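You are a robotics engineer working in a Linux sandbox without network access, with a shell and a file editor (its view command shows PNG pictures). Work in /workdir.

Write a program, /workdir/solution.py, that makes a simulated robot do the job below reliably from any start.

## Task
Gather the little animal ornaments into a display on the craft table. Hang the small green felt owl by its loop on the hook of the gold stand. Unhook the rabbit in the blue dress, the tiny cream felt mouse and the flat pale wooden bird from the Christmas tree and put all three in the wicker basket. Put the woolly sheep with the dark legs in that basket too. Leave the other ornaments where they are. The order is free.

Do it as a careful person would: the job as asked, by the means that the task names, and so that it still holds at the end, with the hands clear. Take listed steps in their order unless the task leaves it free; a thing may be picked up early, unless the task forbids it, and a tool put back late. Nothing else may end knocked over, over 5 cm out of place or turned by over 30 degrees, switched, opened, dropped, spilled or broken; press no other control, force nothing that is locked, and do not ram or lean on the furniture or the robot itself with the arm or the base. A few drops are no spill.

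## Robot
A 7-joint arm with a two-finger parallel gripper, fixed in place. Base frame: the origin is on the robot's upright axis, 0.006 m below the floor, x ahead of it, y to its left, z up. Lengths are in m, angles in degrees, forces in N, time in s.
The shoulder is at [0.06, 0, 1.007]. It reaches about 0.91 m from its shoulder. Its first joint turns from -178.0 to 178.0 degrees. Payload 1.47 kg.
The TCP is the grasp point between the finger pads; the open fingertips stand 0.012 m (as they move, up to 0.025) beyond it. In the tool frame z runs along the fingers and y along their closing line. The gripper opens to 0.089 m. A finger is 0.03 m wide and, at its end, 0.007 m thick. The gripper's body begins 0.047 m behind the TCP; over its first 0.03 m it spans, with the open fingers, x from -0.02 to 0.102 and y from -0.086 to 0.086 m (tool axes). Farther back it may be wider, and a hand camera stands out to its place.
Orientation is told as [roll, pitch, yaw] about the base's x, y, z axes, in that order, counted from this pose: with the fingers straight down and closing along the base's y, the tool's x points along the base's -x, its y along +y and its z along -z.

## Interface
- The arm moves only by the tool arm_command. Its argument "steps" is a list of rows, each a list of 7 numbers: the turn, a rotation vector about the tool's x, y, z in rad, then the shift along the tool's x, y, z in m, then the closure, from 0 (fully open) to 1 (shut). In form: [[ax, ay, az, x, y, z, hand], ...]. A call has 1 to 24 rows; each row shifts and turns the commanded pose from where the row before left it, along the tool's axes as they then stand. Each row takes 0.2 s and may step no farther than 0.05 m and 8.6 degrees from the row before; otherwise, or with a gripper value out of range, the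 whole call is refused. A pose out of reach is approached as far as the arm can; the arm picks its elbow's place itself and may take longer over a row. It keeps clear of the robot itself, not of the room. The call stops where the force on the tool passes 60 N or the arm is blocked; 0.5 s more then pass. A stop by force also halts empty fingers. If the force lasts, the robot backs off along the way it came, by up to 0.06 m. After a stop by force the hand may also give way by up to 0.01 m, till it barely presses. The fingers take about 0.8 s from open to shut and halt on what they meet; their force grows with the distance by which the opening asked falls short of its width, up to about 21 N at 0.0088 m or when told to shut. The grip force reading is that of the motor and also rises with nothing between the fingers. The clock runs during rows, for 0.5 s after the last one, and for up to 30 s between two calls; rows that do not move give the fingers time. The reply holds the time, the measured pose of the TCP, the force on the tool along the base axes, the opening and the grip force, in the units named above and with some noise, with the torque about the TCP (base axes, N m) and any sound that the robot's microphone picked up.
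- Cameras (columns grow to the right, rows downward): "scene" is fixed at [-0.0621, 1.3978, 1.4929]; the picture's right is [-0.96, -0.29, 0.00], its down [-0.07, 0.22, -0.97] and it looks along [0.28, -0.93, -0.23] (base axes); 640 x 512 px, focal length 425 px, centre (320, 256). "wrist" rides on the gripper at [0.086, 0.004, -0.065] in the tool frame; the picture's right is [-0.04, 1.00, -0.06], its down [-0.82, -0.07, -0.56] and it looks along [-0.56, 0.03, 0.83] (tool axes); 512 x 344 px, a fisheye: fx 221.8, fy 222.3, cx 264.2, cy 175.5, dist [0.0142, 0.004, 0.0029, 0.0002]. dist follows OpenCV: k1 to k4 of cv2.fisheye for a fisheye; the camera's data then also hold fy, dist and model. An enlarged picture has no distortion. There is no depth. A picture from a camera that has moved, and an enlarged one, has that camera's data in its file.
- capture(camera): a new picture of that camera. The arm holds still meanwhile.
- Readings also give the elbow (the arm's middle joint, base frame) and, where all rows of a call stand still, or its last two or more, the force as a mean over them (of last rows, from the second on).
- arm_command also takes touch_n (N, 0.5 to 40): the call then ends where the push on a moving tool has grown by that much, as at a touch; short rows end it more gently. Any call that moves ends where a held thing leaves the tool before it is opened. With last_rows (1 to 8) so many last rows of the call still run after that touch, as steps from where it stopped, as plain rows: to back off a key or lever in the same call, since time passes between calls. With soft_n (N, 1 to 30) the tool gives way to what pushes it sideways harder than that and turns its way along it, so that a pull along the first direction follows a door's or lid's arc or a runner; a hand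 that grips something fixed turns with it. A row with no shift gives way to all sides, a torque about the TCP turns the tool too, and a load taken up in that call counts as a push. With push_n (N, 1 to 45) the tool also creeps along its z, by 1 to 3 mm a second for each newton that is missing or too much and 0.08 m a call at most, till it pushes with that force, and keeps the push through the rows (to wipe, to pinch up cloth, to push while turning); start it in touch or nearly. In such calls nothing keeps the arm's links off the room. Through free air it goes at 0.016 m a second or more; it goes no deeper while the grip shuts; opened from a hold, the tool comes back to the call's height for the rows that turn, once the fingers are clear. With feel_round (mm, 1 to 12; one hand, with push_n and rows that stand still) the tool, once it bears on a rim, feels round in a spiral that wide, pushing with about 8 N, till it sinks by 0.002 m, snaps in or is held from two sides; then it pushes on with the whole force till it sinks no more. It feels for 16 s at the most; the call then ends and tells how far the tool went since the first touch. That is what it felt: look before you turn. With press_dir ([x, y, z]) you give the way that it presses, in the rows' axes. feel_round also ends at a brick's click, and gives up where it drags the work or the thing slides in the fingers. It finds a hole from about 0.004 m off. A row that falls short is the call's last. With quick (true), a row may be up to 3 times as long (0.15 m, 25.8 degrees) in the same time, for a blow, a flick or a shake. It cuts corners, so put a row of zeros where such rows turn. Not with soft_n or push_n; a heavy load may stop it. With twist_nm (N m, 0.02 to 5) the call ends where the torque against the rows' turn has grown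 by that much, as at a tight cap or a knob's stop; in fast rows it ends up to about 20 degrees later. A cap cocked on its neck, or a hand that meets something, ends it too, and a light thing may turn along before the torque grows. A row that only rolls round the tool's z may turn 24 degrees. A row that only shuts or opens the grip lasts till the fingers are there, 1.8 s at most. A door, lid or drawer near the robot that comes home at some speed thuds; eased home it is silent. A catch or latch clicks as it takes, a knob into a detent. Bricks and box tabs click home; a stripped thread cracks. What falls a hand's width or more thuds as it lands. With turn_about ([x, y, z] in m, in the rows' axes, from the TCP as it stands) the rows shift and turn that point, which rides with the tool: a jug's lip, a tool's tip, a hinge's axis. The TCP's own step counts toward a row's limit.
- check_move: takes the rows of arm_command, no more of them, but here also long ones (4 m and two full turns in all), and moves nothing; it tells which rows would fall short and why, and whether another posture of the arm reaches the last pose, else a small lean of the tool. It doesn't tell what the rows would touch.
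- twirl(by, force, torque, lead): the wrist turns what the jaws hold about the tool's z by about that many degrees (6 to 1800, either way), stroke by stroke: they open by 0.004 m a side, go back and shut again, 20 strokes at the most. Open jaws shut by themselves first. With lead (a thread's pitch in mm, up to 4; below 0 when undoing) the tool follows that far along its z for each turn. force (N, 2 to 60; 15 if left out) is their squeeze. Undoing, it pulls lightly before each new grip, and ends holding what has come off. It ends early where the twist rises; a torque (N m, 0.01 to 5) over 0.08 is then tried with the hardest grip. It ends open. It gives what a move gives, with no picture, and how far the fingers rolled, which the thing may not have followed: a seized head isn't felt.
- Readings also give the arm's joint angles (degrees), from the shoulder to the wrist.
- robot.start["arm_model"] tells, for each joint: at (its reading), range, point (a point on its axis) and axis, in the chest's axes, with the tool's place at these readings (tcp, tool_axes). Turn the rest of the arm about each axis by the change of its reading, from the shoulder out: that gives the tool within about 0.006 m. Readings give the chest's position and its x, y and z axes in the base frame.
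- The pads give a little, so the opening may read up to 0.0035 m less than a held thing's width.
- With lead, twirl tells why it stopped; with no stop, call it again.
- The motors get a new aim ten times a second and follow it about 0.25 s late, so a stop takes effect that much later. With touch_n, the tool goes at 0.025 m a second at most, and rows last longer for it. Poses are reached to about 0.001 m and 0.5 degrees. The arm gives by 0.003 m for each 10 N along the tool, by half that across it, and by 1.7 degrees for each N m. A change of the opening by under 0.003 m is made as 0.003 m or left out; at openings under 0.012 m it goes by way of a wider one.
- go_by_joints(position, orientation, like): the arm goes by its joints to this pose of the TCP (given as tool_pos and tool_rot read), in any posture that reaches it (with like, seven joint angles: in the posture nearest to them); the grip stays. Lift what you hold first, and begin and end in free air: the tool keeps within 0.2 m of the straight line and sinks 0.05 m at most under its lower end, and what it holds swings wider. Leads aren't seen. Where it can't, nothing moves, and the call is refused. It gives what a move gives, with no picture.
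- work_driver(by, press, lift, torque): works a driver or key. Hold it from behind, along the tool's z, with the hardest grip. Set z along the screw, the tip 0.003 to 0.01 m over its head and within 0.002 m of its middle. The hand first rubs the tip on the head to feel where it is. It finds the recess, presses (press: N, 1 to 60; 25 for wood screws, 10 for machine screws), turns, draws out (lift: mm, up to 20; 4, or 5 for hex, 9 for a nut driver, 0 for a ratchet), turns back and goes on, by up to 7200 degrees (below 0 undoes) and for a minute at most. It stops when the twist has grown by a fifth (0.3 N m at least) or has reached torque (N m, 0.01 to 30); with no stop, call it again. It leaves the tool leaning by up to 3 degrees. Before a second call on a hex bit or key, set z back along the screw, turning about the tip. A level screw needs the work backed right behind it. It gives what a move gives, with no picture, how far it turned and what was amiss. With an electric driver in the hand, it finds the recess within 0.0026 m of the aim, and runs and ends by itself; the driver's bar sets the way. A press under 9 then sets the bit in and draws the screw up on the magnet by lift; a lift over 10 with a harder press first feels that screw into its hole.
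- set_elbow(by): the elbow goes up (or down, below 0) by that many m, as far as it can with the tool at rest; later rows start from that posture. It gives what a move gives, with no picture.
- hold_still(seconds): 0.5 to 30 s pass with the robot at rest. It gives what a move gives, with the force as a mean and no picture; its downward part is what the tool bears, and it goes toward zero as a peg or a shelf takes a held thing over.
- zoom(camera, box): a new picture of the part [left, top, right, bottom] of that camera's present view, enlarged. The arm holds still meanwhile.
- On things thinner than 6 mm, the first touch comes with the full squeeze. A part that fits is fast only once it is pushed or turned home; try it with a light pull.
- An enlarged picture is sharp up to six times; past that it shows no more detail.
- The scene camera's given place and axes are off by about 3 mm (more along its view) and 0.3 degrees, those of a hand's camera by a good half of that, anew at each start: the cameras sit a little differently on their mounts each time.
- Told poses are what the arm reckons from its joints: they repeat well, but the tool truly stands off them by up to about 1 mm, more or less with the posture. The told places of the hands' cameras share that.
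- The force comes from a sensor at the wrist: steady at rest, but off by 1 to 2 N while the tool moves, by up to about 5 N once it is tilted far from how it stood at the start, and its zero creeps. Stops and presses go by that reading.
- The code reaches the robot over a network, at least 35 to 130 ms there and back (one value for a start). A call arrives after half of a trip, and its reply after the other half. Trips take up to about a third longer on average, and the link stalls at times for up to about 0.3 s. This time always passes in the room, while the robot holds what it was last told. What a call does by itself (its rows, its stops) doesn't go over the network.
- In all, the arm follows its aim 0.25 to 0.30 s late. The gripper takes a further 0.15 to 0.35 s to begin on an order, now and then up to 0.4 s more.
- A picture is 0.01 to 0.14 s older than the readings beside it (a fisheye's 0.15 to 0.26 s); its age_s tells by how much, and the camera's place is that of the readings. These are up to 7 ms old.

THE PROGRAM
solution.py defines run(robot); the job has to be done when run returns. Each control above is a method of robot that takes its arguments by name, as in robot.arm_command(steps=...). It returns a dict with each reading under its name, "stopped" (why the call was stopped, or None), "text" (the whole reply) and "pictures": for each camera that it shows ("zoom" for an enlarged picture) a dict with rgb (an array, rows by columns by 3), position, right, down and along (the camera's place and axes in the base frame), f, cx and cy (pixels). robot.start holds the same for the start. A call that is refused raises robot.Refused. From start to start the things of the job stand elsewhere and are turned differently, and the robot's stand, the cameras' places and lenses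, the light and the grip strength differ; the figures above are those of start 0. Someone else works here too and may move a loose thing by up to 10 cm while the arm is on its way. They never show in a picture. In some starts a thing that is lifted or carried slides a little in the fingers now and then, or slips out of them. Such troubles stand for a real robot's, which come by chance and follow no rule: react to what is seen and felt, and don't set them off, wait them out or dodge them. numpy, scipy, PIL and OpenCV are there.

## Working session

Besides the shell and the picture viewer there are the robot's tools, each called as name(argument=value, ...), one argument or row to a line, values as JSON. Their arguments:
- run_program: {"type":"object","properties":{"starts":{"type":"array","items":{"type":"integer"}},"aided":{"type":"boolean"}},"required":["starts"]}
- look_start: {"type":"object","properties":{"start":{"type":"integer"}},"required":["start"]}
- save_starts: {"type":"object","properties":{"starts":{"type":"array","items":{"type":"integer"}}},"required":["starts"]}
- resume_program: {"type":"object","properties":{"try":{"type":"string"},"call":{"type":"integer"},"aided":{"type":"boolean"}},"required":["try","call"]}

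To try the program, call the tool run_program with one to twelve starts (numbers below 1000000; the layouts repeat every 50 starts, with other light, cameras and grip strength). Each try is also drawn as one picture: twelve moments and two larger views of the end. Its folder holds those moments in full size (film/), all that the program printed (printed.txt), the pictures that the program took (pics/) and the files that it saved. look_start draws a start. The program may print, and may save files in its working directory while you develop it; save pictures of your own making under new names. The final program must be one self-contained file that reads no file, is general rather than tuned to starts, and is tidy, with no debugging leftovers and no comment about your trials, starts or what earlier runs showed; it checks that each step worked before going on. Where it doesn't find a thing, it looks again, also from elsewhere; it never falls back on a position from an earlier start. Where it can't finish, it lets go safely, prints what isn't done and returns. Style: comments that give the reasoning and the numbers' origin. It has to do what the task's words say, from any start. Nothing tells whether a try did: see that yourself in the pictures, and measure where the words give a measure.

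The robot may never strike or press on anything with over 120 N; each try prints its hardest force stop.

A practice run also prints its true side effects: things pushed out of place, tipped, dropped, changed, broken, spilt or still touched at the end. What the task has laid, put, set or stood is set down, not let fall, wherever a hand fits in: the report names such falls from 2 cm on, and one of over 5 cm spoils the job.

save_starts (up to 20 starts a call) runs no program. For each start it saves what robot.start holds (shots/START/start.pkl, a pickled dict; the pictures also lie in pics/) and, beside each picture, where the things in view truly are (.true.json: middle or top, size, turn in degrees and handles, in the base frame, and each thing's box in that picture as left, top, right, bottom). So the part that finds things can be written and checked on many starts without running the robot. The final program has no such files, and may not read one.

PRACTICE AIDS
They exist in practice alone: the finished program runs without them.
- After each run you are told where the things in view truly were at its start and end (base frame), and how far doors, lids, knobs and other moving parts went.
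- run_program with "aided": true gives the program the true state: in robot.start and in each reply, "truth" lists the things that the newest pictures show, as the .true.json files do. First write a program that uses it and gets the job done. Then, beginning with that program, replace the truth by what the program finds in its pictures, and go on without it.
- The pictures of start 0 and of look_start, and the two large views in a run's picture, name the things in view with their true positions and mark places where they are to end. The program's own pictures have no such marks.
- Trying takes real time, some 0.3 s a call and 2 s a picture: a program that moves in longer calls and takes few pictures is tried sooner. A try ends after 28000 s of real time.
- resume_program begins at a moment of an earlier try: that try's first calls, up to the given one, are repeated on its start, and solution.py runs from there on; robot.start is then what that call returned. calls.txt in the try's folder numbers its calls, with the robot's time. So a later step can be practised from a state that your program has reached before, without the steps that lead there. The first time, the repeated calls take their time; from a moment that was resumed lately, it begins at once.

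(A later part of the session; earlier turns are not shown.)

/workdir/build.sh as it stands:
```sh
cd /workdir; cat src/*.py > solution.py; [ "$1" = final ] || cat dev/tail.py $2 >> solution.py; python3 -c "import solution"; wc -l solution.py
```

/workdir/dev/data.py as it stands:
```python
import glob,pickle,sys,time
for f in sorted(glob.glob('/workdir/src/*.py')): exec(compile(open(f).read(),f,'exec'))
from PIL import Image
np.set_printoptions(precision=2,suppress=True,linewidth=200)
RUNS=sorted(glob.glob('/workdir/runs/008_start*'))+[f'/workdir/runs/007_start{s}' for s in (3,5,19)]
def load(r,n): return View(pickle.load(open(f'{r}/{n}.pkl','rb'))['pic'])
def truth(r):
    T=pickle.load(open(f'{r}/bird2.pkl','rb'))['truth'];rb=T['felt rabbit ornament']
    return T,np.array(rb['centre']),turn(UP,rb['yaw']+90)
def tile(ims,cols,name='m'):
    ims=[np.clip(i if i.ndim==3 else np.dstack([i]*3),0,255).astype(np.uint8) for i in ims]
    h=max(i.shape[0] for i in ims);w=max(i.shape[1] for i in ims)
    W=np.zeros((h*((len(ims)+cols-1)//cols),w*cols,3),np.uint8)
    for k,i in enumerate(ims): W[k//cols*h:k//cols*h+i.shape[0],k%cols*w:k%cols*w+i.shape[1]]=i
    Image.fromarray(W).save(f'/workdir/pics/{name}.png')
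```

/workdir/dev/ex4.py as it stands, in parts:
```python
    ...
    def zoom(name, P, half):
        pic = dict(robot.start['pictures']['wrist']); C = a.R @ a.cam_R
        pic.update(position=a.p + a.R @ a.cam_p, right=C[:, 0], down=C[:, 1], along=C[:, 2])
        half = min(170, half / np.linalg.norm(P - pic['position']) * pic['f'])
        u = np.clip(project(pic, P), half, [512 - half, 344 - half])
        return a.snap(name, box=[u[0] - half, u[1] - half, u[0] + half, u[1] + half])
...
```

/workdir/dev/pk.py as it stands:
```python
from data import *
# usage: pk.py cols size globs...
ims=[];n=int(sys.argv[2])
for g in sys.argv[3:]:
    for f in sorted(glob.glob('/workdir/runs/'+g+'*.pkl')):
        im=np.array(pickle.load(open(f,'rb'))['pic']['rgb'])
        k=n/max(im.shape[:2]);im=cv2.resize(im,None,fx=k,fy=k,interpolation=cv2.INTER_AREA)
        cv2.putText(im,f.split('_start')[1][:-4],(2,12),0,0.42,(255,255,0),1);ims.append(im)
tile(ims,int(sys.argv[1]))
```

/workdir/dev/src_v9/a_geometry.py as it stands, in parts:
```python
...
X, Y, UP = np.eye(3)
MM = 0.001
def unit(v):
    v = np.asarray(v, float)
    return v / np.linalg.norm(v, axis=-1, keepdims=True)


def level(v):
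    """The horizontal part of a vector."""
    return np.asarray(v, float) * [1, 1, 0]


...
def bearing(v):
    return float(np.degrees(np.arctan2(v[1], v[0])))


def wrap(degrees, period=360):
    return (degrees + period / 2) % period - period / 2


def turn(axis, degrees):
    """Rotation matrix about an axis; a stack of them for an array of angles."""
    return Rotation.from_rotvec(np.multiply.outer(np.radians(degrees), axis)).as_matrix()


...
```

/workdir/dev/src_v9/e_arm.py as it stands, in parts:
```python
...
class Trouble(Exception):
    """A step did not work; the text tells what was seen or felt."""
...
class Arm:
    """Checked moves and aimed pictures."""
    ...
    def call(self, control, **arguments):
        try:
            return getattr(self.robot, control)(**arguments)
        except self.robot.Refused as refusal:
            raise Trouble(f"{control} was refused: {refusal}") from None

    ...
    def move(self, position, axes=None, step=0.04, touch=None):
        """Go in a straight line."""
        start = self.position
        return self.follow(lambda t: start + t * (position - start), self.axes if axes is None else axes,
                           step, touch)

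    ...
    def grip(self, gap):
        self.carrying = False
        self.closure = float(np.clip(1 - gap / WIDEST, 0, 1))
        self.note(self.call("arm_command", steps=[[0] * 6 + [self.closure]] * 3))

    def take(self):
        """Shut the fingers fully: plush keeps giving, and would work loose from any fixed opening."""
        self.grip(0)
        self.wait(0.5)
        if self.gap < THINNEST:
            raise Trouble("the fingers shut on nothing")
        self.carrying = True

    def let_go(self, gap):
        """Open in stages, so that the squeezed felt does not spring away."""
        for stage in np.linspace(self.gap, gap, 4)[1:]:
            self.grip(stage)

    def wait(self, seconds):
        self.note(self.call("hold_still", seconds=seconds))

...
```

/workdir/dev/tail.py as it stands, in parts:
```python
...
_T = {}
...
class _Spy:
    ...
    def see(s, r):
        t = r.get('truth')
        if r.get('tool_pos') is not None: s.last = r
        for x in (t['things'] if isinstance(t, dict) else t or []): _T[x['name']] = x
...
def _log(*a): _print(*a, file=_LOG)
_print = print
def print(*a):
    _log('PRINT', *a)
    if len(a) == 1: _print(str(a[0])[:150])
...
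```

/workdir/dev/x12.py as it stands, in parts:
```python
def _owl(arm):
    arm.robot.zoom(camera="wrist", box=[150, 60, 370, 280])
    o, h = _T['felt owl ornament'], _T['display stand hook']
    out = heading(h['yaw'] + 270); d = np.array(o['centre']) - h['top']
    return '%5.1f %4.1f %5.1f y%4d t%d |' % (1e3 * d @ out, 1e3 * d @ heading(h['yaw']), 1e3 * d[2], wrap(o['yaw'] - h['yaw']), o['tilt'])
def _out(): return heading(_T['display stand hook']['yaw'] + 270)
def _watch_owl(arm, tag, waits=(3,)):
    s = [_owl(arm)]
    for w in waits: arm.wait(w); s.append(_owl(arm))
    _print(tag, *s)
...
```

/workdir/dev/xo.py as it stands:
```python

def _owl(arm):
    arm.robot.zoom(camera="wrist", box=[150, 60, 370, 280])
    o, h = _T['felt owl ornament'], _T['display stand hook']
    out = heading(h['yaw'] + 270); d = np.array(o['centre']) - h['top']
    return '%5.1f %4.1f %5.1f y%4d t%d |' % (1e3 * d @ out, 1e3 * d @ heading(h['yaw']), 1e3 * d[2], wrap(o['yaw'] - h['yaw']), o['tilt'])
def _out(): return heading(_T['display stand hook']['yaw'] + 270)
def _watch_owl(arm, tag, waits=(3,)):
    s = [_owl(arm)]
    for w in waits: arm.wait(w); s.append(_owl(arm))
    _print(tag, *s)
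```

View /workdir/pics/m.png

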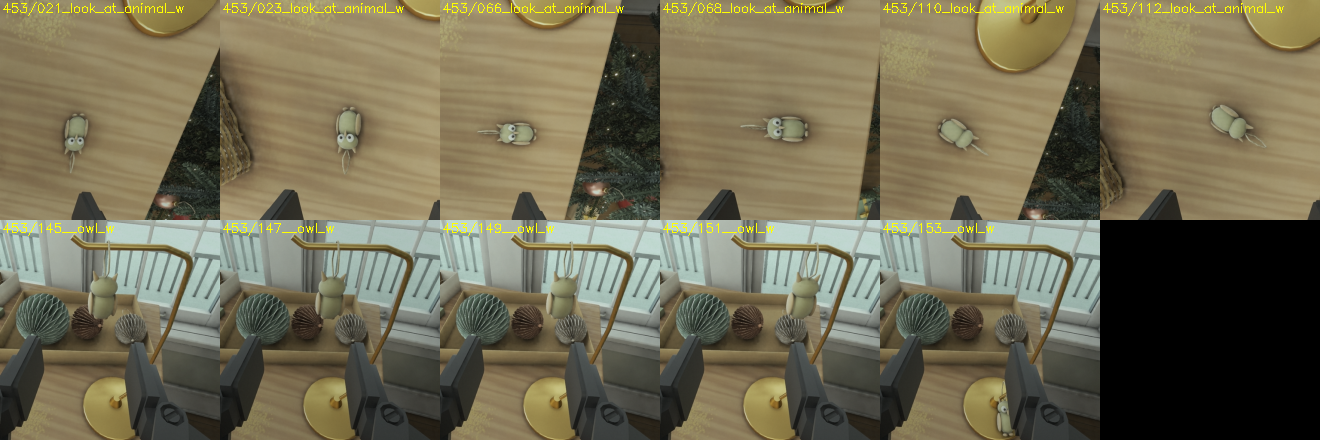

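resume_program(
  try="056_start453",
  call=305,
  aided=true,
)

```text
start 453: the program ran to its end; ended at 638 s after 62 calls; force stops 0; side effects: none; picture: runs/057_start453/film.png
truly, at the start (base frame, m): felt owl ornament middle [0.524, 0.017, 0.772], turned 4.0 degrees; display stand hook top [0.719, 0.054, 1.061], turned -158.0 degrees; wooden bird ornament middle [0.265, -0.476, 1.39], turned -87.0 degrees; wicker basket middle [0.461, 0.336, 0.807], turned -65.0 degrees; felt rabbit ornament middle [0.268, -0.561, 1.589], turned -87.0 degrees; felt mouse ornament middle [0.303, -0.487, 1.517], turned -87.0 degrees; felt sheep ornament middle [0.405, -0.019, 0.771], turned 5.0 degrees
truly, at the end (base frame, m): felt owl ornament middle [0.753, 0.008, 0.785], turned 115.0 degrees; display stand hook top [0.719, 0.054, 1.061], turned -158.0 degrees; wooden bird ornament middle [0.42, 0.408, 0.799], turned -26.0 degrees; wicker basket middle [0.463, 0.338, 0.807], turned -65.0 degrees; felt rabbit ornament middle [0.466, 0.318, 0.806], turned 53.0 degrees; felt sheep ornament middle [0.493, 0.362, 0.779], turned 113.0 degrees; ornament display stand middle [0.733, 0.019, 0.914], turned -158.0 degrees; bauble middle [0.651, -0.309, 1.042], turned -87.0 degrees; mint paper honeycomb ball middle [0.883, 0.227, 0.819], turned 104.0 degrees; brown paper honeycomb drop middle [0.921, 0.143, 0.793], turned -135.0 degrees; small cream paper honeycomb ball middle [0.945, 0.022, 0.8], turned 100.0 degrees; green fold-out ornament cover middle [0.657, 0.335, 0.761], turned to -0.0 degrees (shut 0.0, open 355.0); bauble middle [0.683, -0.27, 0.782], turned -87.0 degrees; shallow card tray middle [0.922, 0.159, 0.781], turned -73.0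 degrees; small green paper honeycomb ball middle [0.795, -0.329, 0.901], turned -87.0 degrees
truly, parts that move: green fold-out ornament cover turns from 0 (shut) to 355 (open) degrees: -0 at the start, -0 to -0 on the way, -0 at the end
hung  -3.2  0.2 -39.0 y 111 t0 | -10.8  0.0 -39.0 y 111 t0 | -21.5  0.1 -40.0 y 111 t0 | -43.1  0.1 -40.0 y 111 t0 | -55.4 -14.3 -276.0 y -87 t80 |
```

```bash
cd /workdir; tail -12 runs/049_start452/calls.txt | tr '\n' ';'; cat dev/xo.py > dev/x12.py; cat >> dev/x12.py <<'EOF'
def _run(robot):
    arm = Arm(robot); arm.closure = 1
    p, R = arm.position, arm.axes
    _print('held', _owl(arm), 'tool yaw vs hook', wrap(bearing(R[:, 2]) - _T['display stand hook']['yaw']), _T['felt owl ornament']['size'], _T['ornament display stand']['size'])
    for dz, dyaw in [(0, 0), (0, -6), (0, -12), (0, -20), (0, -30), (0, 10), (0, 20), (6, -10), (8, -10)]:
        arm.move(p + dz * MM * UP, turn(UP, dyaw) @ R)
        held = _owl(arm)
        arm.let_go(0.055)
        _watch_owl(arm, f'{dz} {dyaw} {held}', (4,))
        arm.move(p - 0.004 * UP, R)
        arm.take(); arm.carrying = False
EOF
sh build.sh dev dev/x12.py
```

```text
247 409.9 s zoom;248 411.0 s arm_command;249 412.8 s arm_command;250 414.4 s arm_command;251 416.0 s arm_command;252 418.4 s arm_command;253 418.5 s zoom;254 418.6 s zoom;255 420.4 s arm_command;256 423.5 s arm_command;257 425.8 s arm_command;258 427.6 s go_by_joints;1656 solution.py
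```

resume_program(
  try="049_start452",
  call=248,
  aided=true,
)

```text
start 452: the program ran to its end; ended at 548 s after 102 calls; force stops 0; side effects: owl is still touched; picture: runs/058_start452/film.png
truly, at the start (base frame, m): felt owl ornament middle [0.391, 0.319, 0.782], turned 48.0 degrees; display stand hook top [0.502, 0.495, 1.071], turned -152.0 degrees; wooden bird ornament middle [0.532, -0.219, 1.399], turned -45.0 degrees; wicker basket middle [0.162, 0.462, 0.817], turned -10.0 degrees; felt rabbit ornament middle [0.591, -0.28, 1.598], turned -45.0 degrees; felt mouse ornament middle [0.568, -0.202, 1.526], turned -45.0 degrees; felt sheep ornament middle [0.326, 0.214, 0.781], turned 50.0 degrees; large lace bow middle [0.442, -0.322, 1.135], turned -45.0 degrees; teal paper honeycomb ball middle [0.695, 0.002, 1.311], turned -45.0 degrees; large ribbon bow middle [0.465, -0.401, 1.247], turned -45.0 degrees; pink paper honeycomb drop middle [0.503, -0.393, 1.072], turned -45.0 degrees
truly, at the end (base frame, m): felt owl ornament middle [0.499, 0.505, 1.032], turned 144.0 degrees; display stand hook top [0.502, 0.497, 1.071], turned -152.0 degrees; wooden bird ornament middle [0.105, 0.463, 0.788], turned 99.0 degrees; wicker basket middle [0.163, 0.465, 0.817], turned -10.0 degrees; felt rabbit ornament middle [0.183, 0.455, 0.8], turned 80.0 degrees; felt mouse ornament middle [0.208, 0.48, 0.789], turned 123.0 degrees; felt sheep ornament middle [0.158, 0.504, 0.789], turned 179.0 degrees; ornament display stand middle [0.52, 0.464, 0.923], turned -152.0 degrees; mint paper honeycomb ball middle [0.547, 0.735, 0.829], turned 142.0 degrees; brown paper honeycomb drop middle [0.629, 0.693, 0.803], turned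 -96.0 degrees; small cream paper honeycomb ball middle [0.722, 0.614, 0.81], turned 138.0 degrees; shallow card tray middle [0.62, 0.707, 0.791], turned -35.0 degrees; bauble middle [0.705, 0.164, 1.052], turned -45.0 degrees; green fold-out ornament cover middle [0.225, 0.702, 0.771], turned to -0.0 degrees (shut 0.0, open 355.0); small green fold-out paper ornament middle [0.217, 0.68, 0.769], turned -151.0 degrees; bauble middle [0.703, 0.215, 0.792], turned -45.0 degrees
truly, parts that move: green fold-out ornament cover turns from 0 (shut) to 355 (open) degrees: -0 at the start, -0 to -0 on the way, -0 at the end; right table drawer slides from 0 (shut) to 320 (open) mm: 0 at the start, 0 to 0 on the way, 0 at the end
held  10.3  2.4 -34.0 y -54 t4 | tool yaw vs hook 179.77947563581188 [0.032, 0.031, 0.087] [0.124, 0.139, 0.31]
0 0  10.3  2.4 -34.0 y -54 t4 |   9.8 -0.7 -39.0 y -57 t3 |   9.8 -0.7 -39.0 y -57 t3 |
0 -6   8.1  0.2 -35.0 y -63 t2 |   5.8  0.3 -40.0 y -64 t0 |   5.8  0.3 -40.0 y -64 t0 |
0 -12   5.4 -0.6 -36.0 y -73 t4 |   4.5 -0.1 -40.0 y -70 t2 |   4.5 -0.1 -40.0 y -70 t2 |
0 -20   2.2 -0.1 -36.0 y -87 t4 |   0.0  0.0 -40.0 y -72 t0 |  -4.9 -0.8 -40.0 y -69 t0 |
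0 -30  -1.8  0.9 -35.0 y -94 t5 |  -1.4 -0.4 -40.0 y -79 t0 |  -1.4 -0.4 -40.0 y -79 t0 |
0 10  11.6 -1.6 -36.0 y -63 t6 |  14.3 -0.8 -39.0 y -64 t0 |  14.3 -0.8 -39.0 y -64 t0 |
0 20  17.9  1.8 -37.0 y -46 t3 |  17.0  0.0 -39.0 y -52 t1 |  17.0  0.0 -39.0 y -52 t1 |
6 -10   7.6 -0.6 -30.0 y -67 t5 |   5.8  0.3 -40.0 y -68 t0 |   5.8  0.3 -40.0 y -68 t0 |
8 -10   4.9 -1.5 -28.0 y -77 t2 |   2.2 -0.1 -40.0 y -69 t0 |  -3.1  0.5 -40.0 y -69 t0 |
```

```bash
cd /workdir; cat >> dev/xo.py <<'EOF'
def _state(arm):
    _owl(arm); o, h = _T['felt owl ornament'], _T['display stand hook']
    return np.array(o['centre']), wrap(o['yaw'] - h['yaw'] + 69, 180), np.array(h['top'])
def _trials(robot, trials, wait=4):
    arm = Arm(robot); arm.closure = 1
    p, R = arm.position, arm.axes
    c, skew, top = _state(arm)
    R0 = turn(UP, -skew) @ R; off = R.T @ (p - c)
    for want, z in trials:
        arm.move(arm.position + 0.004 * UP)
        c, skew, top = _state(arm)
        T = turn(UP, want - skew); goal = top + 0.008 * _out() + z * MM * UP
        arm.move(goal + 0.004 * UP + T @ (arm.position - c), T @ arm.axes, step=0.005)
        arm.move(arm.position - 0.004 * UP)
        held = _owl(arm)
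        arm.let_go(0.055)
        _watch_owl(arm, f'{want} {z} {held}', (wait,))
        c, skew, top = _state(arm)
        if c[2] < top[2] - 0.06: return
        Rn = turn(UP, skew) @ R0
        arm.move(c + Rn @ off, Rn)
        arm.take(); arm.carrying = False
EOF
cat dev/xo.py > dev/x12.py; cat >> dev/x12.py <<'EOF'
def _run(robot): _trials(robot, [(15, -37), (-15, -37), (25, -36), (-25, -36), (35, -36), (-35, -36), (45, -35), (30, -33), (30, -37), (20, -38), (40, -32)])
EOF
sh build.sh dev dev/x12.py
```

```text
1668 solution.py
```

resume_program(
  try="049_start453",
  call=251,
  aided=true,
)

```text
start 453: the program ran to its end; ended at 605 s after 168 calls; force stops 0; side effects: owl is still touched; picture: runs/059_start453/film.png
truly, at the start (base frame, m): felt owl ornament middle [0.524, 0.017, 0.772], turned 4.0 degrees; display stand hook top [0.719, 0.054, 1.061], turned -158.0 degrees; wooden bird ornament middle [0.265, -0.476, 1.39], turned -87.0 degrees; wicker basket middle [0.461, 0.336, 0.807], turned -65.0 degrees; felt rabbit ornament middle [0.268, -0.561, 1.589], turned -87.0 degrees; felt mouse ornament middle [0.303, -0.487, 1.517], turned -87.0 degrees; felt sheep ornament middle [0.405, -0.019, 0.771], turned 5.0 degrees
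truly, at the end (base frame, m): felt owl ornament middle [0.722, 0.048, 1.022], turned 134.0 degrees; display stand hook top [0.719, 0.055, 1.061], turned -159.0 degrees; wooden bird ornament middle [0.42, 0.408, 0.799], turned -26.0 degrees; wicker basket middle [0.463, 0.338, 0.807], turned -65.0 degrees; felt rabbit ornament middle [0.466, 0.318, 0.806], turned 53.0 degrees; felt mouse ornament middle [0.504, 0.307, 0.779], turned 86.0 degrees; felt sheep ornament middle [0.493, 0.362, 0.779], turned 113.0 degrees; ornament display stand middle [0.733, 0.02, 0.914], turned -159.0 degrees; brown paper honeycomb drop middle [0.921, 0.143, 0.793], turned -135.0 degrees; mint paper honeycomb ball middle [0.883, 0.227, 0.819], turned 104.0 degrees; small cream paper honeycomb ball middle [0.945, 0.022, 0.8], turned 100.0 degrees; shallow card tray middle [0.922, 0.159, 0.781], turned -73.0 degrees; bauble middle [0.651, -0.309, 1.042], turned -87.0 degrees; green fold-out ornament cover middle [0.657, 0.335, 0.761], turned to -0.0 degrees (shut 0.0, open 355.0); bauble middle [0.683, -0.27, 0.782], turned -87.0 degrees; small green paper honeycomb ball middle [0.795, -0.329, 0.901], turned -87.0 degrees
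truly, parts that move: green fold-out ornament cover turns from 0 (shut) to 355 (open) degrees: -0 at the start, -0 to -0 on the way, -0 at the end
15 -37   8.0  1.1 -37.0 y -54 t2 |   0.9 -0.4 -39.0 y -69 t0 |  -4.5 -0.4 -39.0 y -70 t1 |
-15 -37   7.6  0.3 -38.0 y -84 t3 |  -0.9  0.4 -39.0 y -69 t0 |  -9.8 -0.5 -39.0 y -71 t1 |
25 -36   8.5 -0.1 -36.0 y -44 t2 |   0.0  0.0 -39.0 y -68 t0 |  -4.1  0.5 -39.0 y -67 t1 |
-25 -36   7.6  0.3 -37.0 y -94 t3 |   0.0  0.0 -39.0 y -69 t0 |  -9.8 -0.5 -39.0 y -69 t0 |
35 -36   7.3 -0.6 -35.0 y -34 t4 |  -0.4 -0.9 -39.0 y -69 t0 |  -3.5 -0.8 -39.0 y -69 t0 |
-35 -36   7.6  0.3 -37.0 y-104 t1 |   0.0  0.0 -39.0 y -69 t0 |  -9.8 -0.5 -39.0 y -69 t0 |
45 -35   7.6  0.3 -35.0 y -24 t3 |  -1.3 -0.6 -39.0 y -69 t0 |  -5.4 -0.1 -39.0 y -69 t0 |
30 -33   8.2 -1.0 -33.0 y -39 t0 |  -1.3 -0.6 -39.0 y -69 t0 |  -5.4 -0.1 -39.0 y -69 t1 |
30 -37   9.5 -0.4 -37.0 y -39 t1 |   0.9 -0.4 -39.0 y -69 t0 |  -3.2  0.1 -39.0 y -69 t1 |
20 -38   7.3 -0.6 -38.0 y -50 t0 |   0.0  0.0 -39.0 y -69 t0 |  -5.4 -0.1 -39.0 y -69 t1 |
40 -32   7.6  0.3 -31.0 y -29 t4 |  -1.3 -0.6 -39.0 y -69 t0 |  -5.4 -0.1 -39.0 y -70 t1 |
```

```bash
cd /workdir; cat dev/xo.py > dev/x12.py; cat >> dev/x12.py <<'EOF'
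def _run(robot):
    _trials(robot, [(0, -39), (0, -40), (0, -41), (10, -40), (-10, -40)], 1)
    arm = Arm(robot); arm.closure = 1; arm.wait(0.5)
    c, skew, top = _state(arm); out = _out(); R = arm.axes
    base = arm.position - out * ((c - top) @ out)
    arm.let_go(0.055)
    # inner finger pushes it toward the tip, then retreats slowly
    for s, step in [(22, 0.2), (30, 0.2), (38, 0.2), (45, 0.3)]:
        arm.move(base + s * MM * out, step=MM)
        _watch_owl(arm, f'side {s} touching', (1,))
        arm.move(base + (s - 14) * MM * out, step=step * MM)
        _watch_owl(arm, f'  free', (2,))
        arm.move(base + 5 * MM * out, step=MM)
        _watch_owl(arm, f'  free', (2,))
EOF
sh build.sh dev dev/x12.py
```

```text
1681 solution.py
```

resume_program(
  try="049_start453",
  call=251,
  aided=true,
)

```text
start 453: the program ran to its end; ended at 629 s after 149 calls; force stops 0; side effects: the hand isn't clear of owl; picture: runs/060_start453/film.png
truly, at the start (base frame, m): felt owl ornament middle [0.524, 0.017, 0.772], turned 4.0 degrees; display stand hook top [0.719, 0.054, 1.061], turned -158.0 degrees; wooden bird ornament middle [0.265, -0.476, 1.39], turned -87.0 degrees; wicker basket middle [0.461, 0.336, 0.807], turned -65.0 degrees; felt rabbit ornament middle [0.268, -0.561, 1.589], turned -87.0 degrees; felt mouse ornament middle [0.303, -0.487, 1.517], turned -87.0 degrees; felt sheep ornament middle [0.405, -0.019, 0.771], turned 5.0 degrees
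truly, at the end (base frame, m): felt owl ornament middle [0.719, 0.054, 1.022], turned 132.0 degrees; display stand hook top [0.719, 0.054, 1.061], turned -159.0 degrees; wooden bird ornament middle [0.42, 0.408, 0.799], turned -26.0 degrees; wicker basket middle [0.463, 0.338, 0.807], turned -65.0 degrees; felt rabbit ornament middle [0.466, 0.318, 0.806], turned 53.0 degrees; felt mouse ornament middle [0.504, 0.307, 0.779], turned 86.0 degrees; felt sheep ornament middle [0.493, 0.362, 0.779], turned 113.0 degrees; ornament display stand middle [0.733, 0.019, 0.914], turned -159.0 degrees; mint paper honeycomb ball middle [0.883, 0.227, 0.819], turned 104.0 degrees; brown paper honeycomb drop middle [0.921, 0.143, 0.793], turned -135.0 degrees; small cream paper honeycomb ball middle [0.945, 0.022, 0.8], turned 100.0 degrees; shallow card tray middle [0.922, 0.159, 0.781], turned -73.0 degrees; bauble middle [0.651, -0.309, 1.042], turned -87.0 degrees; green fold-out ornament cover middle [0.657, 0.335, 0.761], turned to -0.0 degrees (shut 0.0, open 355.0); bauble middle [0.683, -0.27, 0.782], turned -87.0 degrees; small green paper honeycomb ball middle [0.795, -0.329, 0.901], turned -87.0 degrees
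truly, parts that move: green fold-out ornament cover turns from 0 (shut) to 355 (open) degrees: -0 at the start, -0 to -0 on the way, -0 at the end
0 -39   8.0  1.1 -39.0 y -69 t2 |   0.9 -0.4 -39.0 y -69 t0 |  -3.2  0.2 -39.0 y -69 t0 |
0 -40   8.0  1.2 -38.0 y -69 t2 |   0.0  0.0 -39.0 y -68 t0 |  -3.2  0.1 -39.0 y -68 t0 |
0 -41   8.5 -0.1 -39.0 y -69 t2 |   0.0  0.0 -39.0 y -68 t0 |  -3.2  0.1 -39.0 y -69 t0 |
10 -40   7.3 -0.6 -39.0 y -58 t3 |   0.9 -0.4 -39.0 y -68 t0 |  -2.2 -0.2 -39.0 y -69 t0 |
-10 -40   7.6  0.3 -39.0 y -79 t3 |  -1.3 -0.6 -39.0 y -69 t0 |  -4.5 -0.4 -39.0 y -69 t0 |
side 22 touching  10.4 -0.8 -39.0 y -67 t3 |  10.8  0.2 -39.0 y -67 t2 |
  free  -3.5 -0.8 -39.0 y -68 t1 |  -3.5 -0.8 -39.0 y -68 t1 |
  free  -3.5 -0.8 -39.0 y -68 t1 |  -3.5 -0.8 -39.0 y -68 t1 |
side 30 touching  19.0 -0.8 -39.0 y -67 t3 |  19.3  0.1 -39.0 y -67 t2 |
  free  17.1 -0.1 -39.0 y -68 t1 |  17.1 -0.1 -39.0 y -68 t1 |
  free  17.1 -0.1 -39.0 y -68 t1 |  17.1 -0.1 -39.0 y -68 t1 |
side 38 touching  24.3 -0.8 -39.0 y -69 t5 |  24.3 -0.8 -39.0 y -69 t5 |
  free  12.6 -0.6 -39.0 y -68 t1 |  12.6 -0.6 -39.0 y -67 t1 |
  free   2.2  0.2 -39.0 y -69 t0 |  -3.2  0.1 -39.0 y -69 t0 |
side 45 touching  30.3 -2.0 -38.0 y -70 t14 |  30.7 -1.1 -38.0 y -69 t14 |
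  free  19.3  0.1 -39.0 y -67 t1 |  19.3  0.1 -39.0 y -66 t1 |
  free   5.4  0.1 -39.0 y -69 t0 |   0.0  0.0 -39.0 y -69 t0 |
```

```bash
cd /workdir; cat >> dev/xo.py <<'EOF'
class _Rig:
    def __init__(s, robot):
        s.arm = arm = Arm(robot); arm.closure = 1
        c, skew, s.top = _state(arm); s.out = _out()
        s.R0 = turn(UP, -skew) @ arm.axes; s.off = arm.axes.T @ (arm.position - c)
        s.fwd = unit(level(s.R0[:, 2])); s.fwd = unit(s.fwd - s.out * (s.fwd @ s.out))
        arm.let_go(0.055)
    def s(s):
        c, skew, top = _state(s.arm); s.top = top; s.skew = skew
        if c[2] < top[2] - 0.06: raise Trouble('fell')
        return 1e3 * (c - top) @ s.out
    def pose(s, at, yaw=0):
        R = turn(UP, yaw) @ s.R0
        return s.top + at * MM * s.out - 0.039 * UP + R @ s.off, R
    def hold(s, at, yaw=0):
        arm = s.arm; arm.closure = 0.2
        arm.move(*s.pose(s.s()), step=0.01); arm.take(); arm.carrying = False
        p, R = s.pose(at, yaw)
        arm.move(arm.position + 0.004 * UP); arm.move(p + 0.004 * UP, R, step=0.005); arm.move(p)
    def verdict(s):
        s.arm.grip(0.085); a = s.s(); s.arm.wait(1.5); b = s.s()
        return ('S%d/%d' % (b, s.skew)) if abs(a - b) < 1.3 else 'c'
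    def run(s, variants, n):
        for name, f in variants.items():
            _print(name, *[(f(i), s.verdict())[1] for i in range(n)], flush=True)
EOF
cat dev/xo.py > dev/x12.py; cat >> dev/x12.py <<'EOF'
def _run(robot):
    g = _Rig(robot); arm = g.arm
    def side(yaw, step, far):
        def f(i):
            g.hold(12, yaw); arm.grip(0.038); arm.wait(2)
            arm.move(arm.position - far * MM * g.out, step=step * MM)
        return f
    def slow(yaw):
        def f(i):
            g.hold(12, yaw)
            for gap in np.arange(arm.gap + 0.0032 + 0.0006 * i, 0.04, 0.0032): arm.grip(gap)
        return f
    def behind(push):
        def f(i):
            g.hold(16); p = arm.position; arm.grip(0.05)
            arm.move(p - 0.05 * g.fwd); arm.grip(0.004)
            q = g.pose(g.s() - 3)[0] - 0.036 * g.fwd
            arm.move(q + push * MM * g.fwd, step=0.004); _log('behind', _owl(arm)); arm.wait(1)
            arm.move(q - 0.004 * g.fwd, step=0.3 * MM)
        return f
    g.run({'side 0 .2': side(0, 0.2, 10), 'side 25': side(25, 0.2, 10), 'side -25': side(-25, 0.2, 10), 'slow 0': slow(0), 'slow 20': slow(20), 'slow -20': slow(-20), 'behind 10': behind(10)}, 5)
EOF
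sh build.sh dev dev/x12.py
```

```text
1713 solution.py
```

resume_program(
  try="049_start453",
  call=251,
  aided=true,
)

```text
start 453: the program ran to its end; ended at 1322 s after 608 calls; force stops 0; side effects: owl does not stay where it was left; picture: runs/061_start453/film.png
truly, at the start (base frame, m): felt owl ornament middle [0.524, 0.017, 0.772], turned 4.0 degrees; display stand hook top [0.719, 0.054, 1.061], turned -158.0 degrees; wooden bird ornament middle [0.265, -0.476, 1.39], turned -87.0 degrees; wicker basket middle [0.461, 0.336, 0.807], turned -65.0 degrees; felt rabbit ornament middle [0.268, -0.561, 1.589], turned -87.0 degrees; felt mouse ornament middle [0.303, -0.487, 1.517], turned -87.0 degrees; felt sheep ornament middle [0.405, -0.019, 0.771], turned 5.0 degrees
truly, at the end (base frame, m): felt owl ornament middle [0.732, 0.025, 1.021], turned 131.0 degrees; display stand hook top [0.718, 0.062, 1.061], turned -160.0 degrees; wooden bird ornament middle [0.42, 0.408, 0.799], turned -26.0 degrees; wicker basket middle [0.463, 0.338, 0.807], turned -65.0 degrees; felt rabbit ornament middle [0.466, 0.318, 0.806], turned 53.0 degrees; felt sheep ornament middle [0.493, 0.362, 0.779], turned 113.0 degrees; ornament display stand middle [0.731, 0.027, 0.914], turned -160.0 degrees; mint paper honeycomb ball middle [0.883, 0.227, 0.819], turned 104.0 degrees; brown paper honeycomb drop middle [0.921, 0.143, 0.793], turned -135.0 degrees; small cream paper honeycomb ball middle [0.945, 0.022, 0.8], turned 100.0 degrees; bauble middle [0.651, -0.309, 1.042], turned -87.0 degrees; shallow card tray middle [0.922, 0.159, 0.781], turned -73.0 degrees; green fold-out ornament cover middle [0.657, 0.335, 0.761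], turned to -0.0 degrees (shut 0.0, open 355.0); bauble middle [0.683, -0.27, 0.782], turned -87.0 degrees; small green paper honeycomb ball middle [0.795, -0.329, 0.901], turned -87.0 degrees
truly, parts that move: green fold-out ornament cover turns from 0 (shut) to 355 (open) degrees: -0 at the start, -0 to -0 on the way, -0 at the end
side 0 .2 c c c c c
side 25 c c c c S2/1
side -25 c S-5/4 c c c
slow 0 c c c c c
slow 20 c c c c c
slow -20 c c c c c
behind 10 c c c c c
```

```bash
cd /workdir; cat dev/xo.py > dev/x12.py; cat >> dev/x12.py <<'EOF'
def _run(robot):
    g = _Rig(robot); arm = g.arm; arm.grip(0.085)
    def quick(at, wait, step=2, yaw=0, dz=0):
        def f(i):
            p, R = g.pose(at + 26.5, yaw); p = p + dz * MM * UP
            arm.move(p, R, step=step * MM)
            if wait: arm.wait(wait)
            arm.move(p - 0.02 * g.out)
            if g.verdict() != 'c':
                f.res.append(g.verdict()); g.hold(8); arm.grip(0.085)
            else: f.res.append('c')
        f.res = []
        return f
    for name, f in {'12 w3': quick(12, 3), '12 w10': quick(12, 10), '22 w2': quick(22, 2), '25 w2': quick(25, 2), '35 w2': quick(35, 2), '15 w0': quick(15, 0, 5), '18 w2 low': quick(18, 2, dz=-20)}.items():
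        for i in range(6): f(i)
        _print(name, *f.res)
EOF
sh build.sh dev dev/x12.py
```

```text
1708 solution.py
```

resume_program(
  try="049_start453",
  call=251,
  aided=true,
)

```text
start 453: the program ran to its end; ended at 474 s after 43 calls; force stops 0; side effects: none; picture: runs/062_start453/film.png
truly, at the start (base frame, m): felt owl ornament middle [0.524, 0.017, 0.772], turned 4.0 degrees; display stand hook top [0.719, 0.054, 1.061], turned -158.0 degrees; wooden bird ornament middle [0.265, -0.476, 1.39], turned -87.0 degrees; wicker basket middle [0.461, 0.336, 0.807], turned -65.0 degrees; felt rabbit ornament middle [0.268, -0.561, 1.589], turned -87.0 degrees; felt mouse ornament middle [0.303, -0.487, 1.517], turned -87.0 degrees; felt sheep ornament middle [0.405, -0.019, 0.771], turned 5.0 degrees
truly, at the end (base frame, m): felt owl ornament middle [0.761, 0.001, 0.797], turned -62.0 degrees; display stand hook top [0.718, 0.054, 1.061], turned -149.0 degrees; wooden bird ornament middle [0.42, 0.408, 0.799], turned -26.0 degrees; wicker basket middle [0.463, 0.338, 0.807], turned -65.0 degrees; felt rabbit ornament middle [0.466, 0.318, 0.806], turned 53.0 degrees; felt sheep ornament middle [0.493, 0.362, 0.779], turned 113.0 degrees; ornament display stand middle [0.737, 0.022, 0.914], turned -149.0 degrees; small cream paper honeycomb ball middle [0.945, 0.022, 0.8], turned 100.0 degrees; brown paper honeycomb drop middle [0.921, 0.143, 0.793], turned -135.0 degrees; bauble middle [0.651, -0.309, 1.042], turned -87.0 degrees; mint paper honeycomb ball middle [0.883, 0.227, 0.819], turned 104.0 degrees; small green paper honeycomb ball middle [0.795, -0.329, 0.901], turned -87.0 degrees; shallow card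 tray middle [0.922, 0.159, 0.781], turned -73.0 degrees; bauble middle [0.683, -0.27, 0.782], turned -87.0 degrees; small beige paper honeycomb ball middle [0.842, -0.403, 1.101], turned -87.0 degrees; small green fold-out paper ornament middle [0.67, 0.315, 0.759], turned -97.0 degrees
truly, parts that move: green fold-out ornament cover turns from 0 (shut) to 355 (open) degrees: -0 at the start, -0 to -0 on the way, -0 at the end
le "solution.py", line 1684, in hold
    arm.move(*s.pose(s.s()), step=0.01); arm.take(); arm.carrying = False
                                         ~~~~~~~~^^
  File "solution.py", line 796, in take
    raise Trouble("the fingers shut on nothing")
<run_path>.Trouble: the fingers shut on nothing
```

```bash
cd /workdir; cd dev; python3 pk.py 6 210 '062_start453/*_owl_w'
```

```text
(no output)
```

View /workdir/pics/m.png

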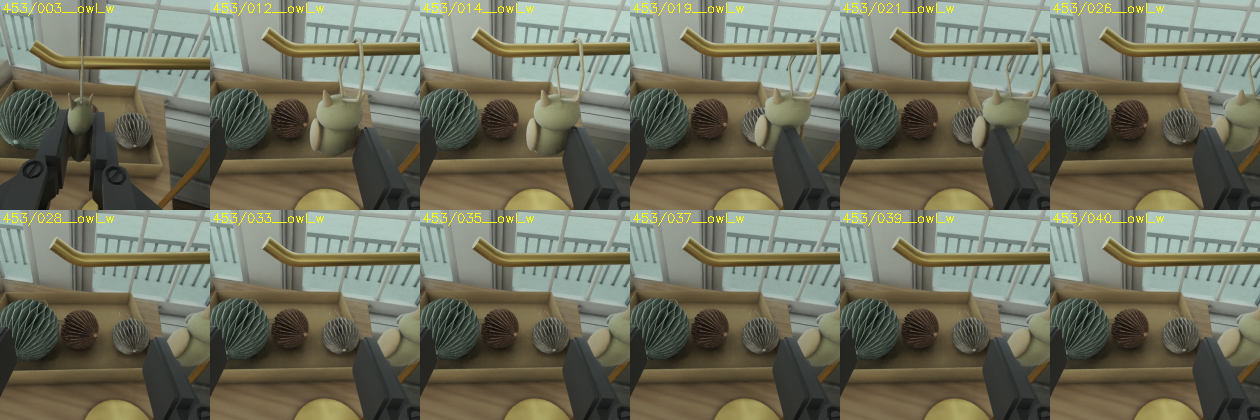

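```bash
cd /workdir; cat dev/xo.py > dev/x12.py; cat >> dev/x12.py <<'EOF'
def _run(robot):
    g = _Rig(robot); arm = g.arm
    arm.move(arm.position + 0.022 * g.fwd); arm.grip(0.075)
    def verdict():
        a = g.s(); arm.wait(1.5); b = g.s()
        return ('S%d/%d' % (b, g.skew)) if abs(a - b) < 1.3 else 'c'
    def quick(at, wait, step=2, yaw=0, dz=0):
        def f(i):
            p, R = g.pose(at + 21.5, yaw); p = p + dz * MM * UP + 0.022 * g.fwd
            arm.move(p, R, step=step * MM)
            if wait: arm.wait(wait)
            if i == 0: f.res.append(_owl(arm))
            arm.move(p - 0.02 * g.out)
            f.res.append(verdict())
            if f.res[-1] != 'c':
                arm.move(p + 0.005 * g.out); arm.move(p - 0.02 * g.out); f.res.append('(' + verdict() + ')')
        f.res = []
        return f
    for name, f in {'12 w3': quick(12, 3), '12 w10': quick(12, 10), '22 w2': quick(22, 2), '25 w2': quick(25, 2), '35 w2': quick(35, 2), '15 w0': quick(15, 0, 5), '18 w2 low': quick(18, 2, dz=-20)}.items():
        for i in range(6): f(i)
        _print(name, *f.res)
EOF
sh build.sh dev dev/x12.py
```

```text
1713 solution.py
```

resume_program(
  try="049_start453",
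  call=251,
  aided=true,
)

```text
start 453: the program ran to its end; ended at 817 s after 271 calls; force stops 0; side effects: the hand isn't clear of owl; picture: runs/063_start453/film.png
truly, at the start (base frame, m): felt owl ornament middle [0.524, 0.017, 0.772], turned 4.0 degrees; display stand hook top [0.719, 0.054, 1.061], turned -158.0 degrees; wooden bird ornament middle [0.265, -0.476, 1.39], turned -87.0 degrees; wicker basket middle [0.461, 0.336, 0.807], turned -65.0 degrees; felt rabbit ornament middle [0.268, -0.561, 1.589], turned -87.0 degrees; felt mouse ornament middle [0.303, -0.487, 1.517], turned -87.0 degrees; felt sheep ornament middle [0.405, -0.019, 0.771], turned 5.0 degrees
truly, at the end (base frame, m): felt owl ornament middle [0.714, 0.066, 1.022], turned 133.0 degrees; display stand hook top [0.719, 0.054, 1.061], turned -158.0 degrees; wooden bird ornament middle [0.42, 0.408, 0.799], turned -26.0 degrees; wicker basket middle [0.463, 0.338, 0.807], turned -65.0 degrees; felt rabbit ornament middle [0.466, 0.318, 0.806], turned 53.0 degrees; felt sheep ornament middle [0.493, 0.362, 0.779], turned 113.0 degrees; ornament display stand middle [0.733, 0.019, 0.914], turned -158.0 degrees; mint paper honeycomb ball middle [0.883, 0.227, 0.819], turned 104.0 degrees; brown paper honeycomb drop middle [0.921, 0.143, 0.793], turned -135.0 degrees; small cream paper honeycomb ball middle [0.945, 0.022, 0.8], turned 100.0 degrees; shallow card tray middle [0.922, 0.159, 0.781], turned -73.0 degrees; green fold-out ornament cover middle [0.657, 0.335, 0.761], turned to -0.0 degrees (shut 0.0, open 355.0); bauble middle [0.651, -0.309, 1.042], turned -87.0 degrees; bauble middle [0.683, -0.27, 0.782], turned -87.0 degrees;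 small green paper honeycomb ball middle [0.795, -0.329, 0.901], turned -87.0 degrees
truly, parts that move: green fold-out ornament cover turns from 0 (shut) to 355 (open) degrees: -0 at the start, -0 to -0 on the way, -0 at the end
12 w3  13.9 -0.2 -39.0 y -67 t2 | c c c c c c
12 w10  13.9 -0.2 -39.0 y -68 t1 | c c c c c c
22 w2  22.5 -0.4 -39.0 y -64 t4 | c c c c c c
25 w2  24.7 -0.3 -39.0 y -65 t7 | c c c c c c
35 w2  32.5 -2.3 -37.0 y -69 t18 | S18/1 (c) S18/1 (c) c c c c
15 w0  17.1 -0.4 -39.0 y -69 t1 | c c c c c c
18 w2 low  19.3 -0.3 -39.0 y -67 t2 | c c c c c c
```

```bash
cd /workdir; cat >> dev/xo.py <<'EOF'
    def held(s, at, up=0.5, yaw=0, swing=0, lean=0):
        arm = s.arm; arm.closure = 0.3
        arm.move(*s.pose(s.s() - 4), step=0.01); arm.take(); arm.carrying = False
        arm.move(arm.position + 0.006 * UP)
        c, skew, top = _state(arm)
        T = turn(s.fwd, lean) @ turn(s.out, swing) @ turn(UP, yaw - skew)
        pivot = c + 0.039 * UP; goal = top + at * MM * s.out + up * MM * UP
        arm.move(goal + 0.006 * T[:, 2] + T @ (arm.position - pivot), T @ arm.axes, step=0.003)
        arm.move(arm.position - 0.006 * T[:, 2], step=0.003)
    def check(s):
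        a = s.s(); s.arm.wait(1.0); b = s.s()
        return ('S%d/%d/%d' % (b, s.skew, _T['felt owl ornament']['tilt'])) if abs(a - b) < 1.3 else 'c'
    def releases(s, cases, n):
        for kw in cases:
            res = []
            for i in range(n):
                s.held(**kw)
                if i == 0: res.append(_owl(s.arm))
                s.arm.grip(0.075); res.append(s.check())
            _print(*[f'{k}={v}' for k, v in kw.items()], *res, flush=True)
EOF
cat dev/xo.py > dev/x12.py; cat >> dev/x12.py <<'EOF'
def _run(robot):
    g = _Rig(robot); D = dict
    g.releases([D(at=18), D(at=20, up=1), D(at=22, up=3), D(at=24, up=4), D(at=18, swing=20), D(at=18, swing=-10), D(at=18, lean=20), D(at=16, lean=-20), D(at=18, yaw=20, up=2), D(at=18, yaw=-20, up=2), D(at=8, yaw=55, up=5)], 4)
EOF
sh build.sh dev dev/x12.py; python3 -c "import mujoco" 2>&1 | tail -1
```

```text
1715 solution.py
```

resume_program(
  try="049_start453",
  call=251,
  aided=true,
)

```text
start 453: the program ran to its end; ended at 907 s after 503 calls; force stops 0; side effects: owl is still touched; picture: runs/064_start453/film.png
truly, at the start (base frame, m): felt owl ornament middle [0.524, 0.017, 0.772], turned 4.0 degrees; display stand hook top [0.719, 0.054, 1.061], turned -158.0 degrees; wooden bird ornament middle [0.265, -0.476, 1.39], turned -87.0 degrees; wicker basket middle [0.461, 0.336, 0.807], turned -65.0 degrees; felt rabbit ornament middle [0.268, -0.561, 1.589], turned -87.0 degrees; felt mouse ornament middle [0.303, -0.487, 1.517], turned -87.0 degrees; felt sheep ornament middle [0.405, -0.019, 0.771], turned 5.0 degrees
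truly, at the end (base frame, m): felt owl ornament middle [0.716, 0.058, 1.037], turned -174.0 degrees; display stand hook top [0.719, 0.055, 1.061], turned -159.0 degrees; wooden bird ornament middle [0.42, 0.408, 0.799], turned -26.0 degrees; wicker basket middle [0.463, 0.338, 0.807], turned -65.0 degrees; felt rabbit ornament middle [0.466, 0.318, 0.806], turned 53.0 degrees; felt sheep ornament middle [0.493, 0.362, 0.779], turned 113.0 degrees; ornament display stand middle [0.733, 0.02, 0.914], turned -159.0 degrees; brown paper honeycomb drop middle [0.921, 0.143, 0.793], turned -135.0 degrees; mint paper honeycomb ball middle [0.883, 0.227, 0.819], turned 104.0 degrees; small cream paper honeycomb ball middle [0.945, 0.022, 0.8], turned 100.0 degrees; shallow card tray middle [0.922, 0.159, 0.781], turned -73.0 degrees; bauble middle [0.651, -0.309, 1.042], turned -87.0 degrees; green fold-out ornament cover middle [0.657, 0.335, 0.761], turned to -0.0 degrees (shut 0.0, open 355.0); small green paper honeycomb ball middle [0.795, -0.329, 0.901], turned -87.0 degrees; bauble middle [0.683, -0.27, 0.782], turned -87.0 degrees
truly, parts that move: green fold-out ornament cover turns from 0 (shut) to 355 (open) degrees: -0 at the start, -0 to -0 on the way, -0 at the end
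at=18  18.4  0.1 -38.0 y -69 t0 | c c c c
at=20 up=1  19.3  0.1 -39.0 y -69 t0 | c c c c
at=22 up=3  21.5  0.3 -35.0 y -69 t0 | c c c c
at=24 up=4  24.7  0.2 -35.0 y -69 t0 | c c c c
at=18 swing=20  18.0 13.4 -36.0 y -70 t20 | c c c c
at=18 swing=-10  18.1 -5.9 -37.0 y -70 t10 | c c c c
at=18 lean=20  32.3  0.5 -36.0 y -68 t20 | S17/0/1 c c c
at=16 lean=-20   0.9 -0.4 -37.0 y -68 t20 | c c c c
at=18 yaw=20 up=2  18.4  0.4 -37.0 y -49 t0 | c c c c
at=18 yaw=-20 up=2  17.8  1.7 -37.0 y -89 t1 | c c c c
^^^^^^^^^^^^^^^^^^^^^^^^^
                       step, touch)
                       ^^^^^^^^^^^^
  File "solution.py", line 746, in follow
    raise Trouble(stopped)
<run_path>.Trouble: stopped in row 7: the arm was blocked (forearm on something outside); the commanded pose is now the measured one
```

```bash
cd /workdir; cat >> dev/xo.py <<'EOF'
    def film(s, name, n, wait=0):
        frames = []
        for i in range(n):
            r = s.arm.robot.r.zoom(camera="wrist", box=[190, 70, 340, 240]); s.arm.robot.see(r)
            o = _T['felt owl ornament']
            frames.append((r.get('t'), r['pictures']['zoom'].get('age_s'), r['pictures']['zoom']['rgb'], o['centre'], o['yaw'], o['tilt']))
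            if wait: __import__('time').sleep(wait)
        _pickle.dump(frames, open(name + '.film', 'wb'))
EOF
cat dev/xo.py > dev/x12.py; cat >> dev/x12.py <<'EOF'
def _run(robot):
    g = _Rig(robot); arm = g.arm
    for k, yaw in enumerate([15, -18, 20]):
        g.held(at=14, yaw=yaw, up=2)
        arm.closure = 0.25
        arm.call("arm_command", steps=[[0] * 6 + [arm.closure]])
        g.film(f'f{k}', 22, 0.1)
        arm.wait(0.5); _print(g.check())
EOF
sh build.sh dev dev/x12.py
```

```text
1728 solution.py
```

resume_program(
  try="049_start452",
  call=248,
  aided=true,
)

```text
start 452: the program ran to its end; ended at 440 s after 48 calls; force stops 0; side effects: owl is still touched; picture: runs/065_start452/film.png
truly, at the start (base frame, m): felt owl ornament middle [0.391, 0.319, 0.782], turned 48.0 degrees; display stand hook top [0.502, 0.495, 1.071], turned -152.0 degrees; wooden bird ornament middle [0.532, -0.219, 1.399], turned -45.0 degrees; wicker basket middle [0.162, 0.462, 0.817], turned -10.0 degrees; felt rabbit ornament middle [0.591, -0.28, 1.598], turned -45.0 degrees; felt mouse ornament middle [0.568, -0.202, 1.526], turned -45.0 degrees; felt sheep ornament middle [0.326, 0.214, 0.781], turned 50.0 degrees; large lace bow middle [0.442, -0.322, 1.135], turned -45.0 degrees; teal paper honeycomb ball middle [0.695, 0.002, 1.311], turned -45.0 degrees; large ribbon bow middle [0.465, -0.401, 1.247], turned -45.0 degrees; pink paper honeycomb drop middle [0.503, -0.393, 1.072], turned -45.0 degrees
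truly, at the end (base frame, m): felt owl ornament middle [0.497, 0.506, 1.039], turned 129.0 degrees; display stand hook top [0.502, 0.495, 1.071], turned -152.0 degrees; wooden bird ornament middle [0.105, 0.463, 0.788], turned 99.0 degrees; wicker basket middle [0.163, 0.465, 0.817], turned -10.0 degrees; felt rabbit ornament middle [0.183, 0.455, 0.8], turned 80.0 degrees; felt mouse ornament middle [0.208, 0.48, 0.789], turned 123.0 degrees; felt sheep ornament middle [0.158, 0.504, 0.789], turned 179.0 degrees; ornament display stand middle [0.52, 0.462, 0.923], turned -152.0 degrees; mint paper honeycomb ball middle [0.547, 0.735, 0.829], turned 142.0 degrees; brown paper honeycomb drop middle [0.629, 0.693, 0.803], turned -96.0 degrees; small cream paper honeycomb ball middle [0.722, 0.614, 0.81], turned 138.0 degrees; shallow card tray middle [0.62, 0.707, 0.791], turned -35.0 degrees; bauble middle [0.705, 0.164, 1.052], turned -45.0 degrees; bauble middle [0.703, 0.215, 0.792], turned -45.0 degrees
truly, parts that move: green fold-out ornament cover turns from 0 (shut) to 355 (open) degrees: -0 at the start, -0 to -0 on the way, -0 at the end
S13/13/0
~~~^^^^^^^^^^^^^^^^^^^^^^^^^^^^^^^^^^^^^^^^^^^^^^^^^^^^^^^^^^^^^^^^^^^^^^^^^^^^^^^
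                       step, touch)
                       ^^^^^^^^^^^^
  File "solution.py", line 749, in follow
    raise FellShort("the arm fell short of a pose")
<run_path>.FellShort: the arm fell short of a pose
```

```bash
cd /workdir/dev; cat > fl.py <<'EOF'
import pickle,sys,glob,cv2,numpy as np
for f in sorted(glob.glob('/workdir/runs/'+sys.argv[1]+'/*.film')):
    fr=pickle.load(open(f,'rb')); print(f[-8:])
    g=[cv2.cvtColor(np.array(x[2],np.uint8),cv2.COLOR_RGB2GRAY) for x in fr]
    h,w=g[0].shape
    cv2.imwrite('/workdir/pics/m.png',np.hstack([cv2.resize(np.array(fr[i][2],np.uint8)[...,::-1],None,fx=.5,fy=.5) for i in (0,5,-1)]))
    m=np.zeros_like(g[0]); m[int(.55*h):int(.8*h),int(.42*w):int(.58*w)]=255
    p=cv2.goodFeaturesToTrack(cv2.GaussianBlur(g[-1],(0,0),2),12,0.05,8,mask=m)
    s=[]
    for x,im in zip(fr,g):
        q,_,_=cv2.calcOpticalFlowPyrLK(g[-1],im,p,None,winSize=(25,25))
        d=np.median((q-p)[:,0],0)
        s.append('%.2f:%.1f/y%d/t%d'%((x[0] or 0)-(fr[0][0] or 0),d[0],x[4],x[5]))
    print(' '.join(s))
EOF
python3 fl.py 065_start452
```

```text
/f0.film
0.00:-0.4/y152/t0 0.00:-0.1/y152/t0 0.00:-0.0/y152/t0 0.00:-0.1/y152/t0 0.00:-0.0/y152/t0 0.00:-0.0/y152/t0 0.00:0.1/y152/t0 0.00:-0.1/y152/t0 0.00:0.0/y152/t0 0.00:-0.2/y152/t0 0.00:0.0/y152/t0 0.00:-0.2/y152/t0 0.00:0.0/y152/t0 0.00:-0.3/y152/t0 0.00:-0.2/y152/t0 0.00:0.0/y152/t0 0.00:0.0/y152/t0 0.00:-0.1/y152/t0 0.00:0.0/y152/t0 0.00:-0.1/y152/t0 0.00:-0.1/y152/t0 0.00:0.0/y152/t0
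```

```bash
cd /workdir; sed -i 's/box=\[190, 70, 340, 240\]/box=[110, 40, 330, 260]/' dev/xo.py; cat dev/xo.py > dev/x12.py; cat >> dev/x12.py <<'EOF'
def _run(robot):
    g = _Rig(robot); arm = g.arm
    arm.move(arm.position + 0.022 * g.fwd); arm.grip(0.075)
    for k in range(5):
        p, R = g.pose(35 + 21.5); p = p + 0.018 * g.fwd
        arm.move(p, R, step=2 * MM); arm.wait(2)
        arm.move(p - 0.035 * g.out)
        g.film(f'f{k}', 24)
        _print(g.check())
EOF
sh build.sh dev dev/x12.py
```

```text
1729 solution.py
```

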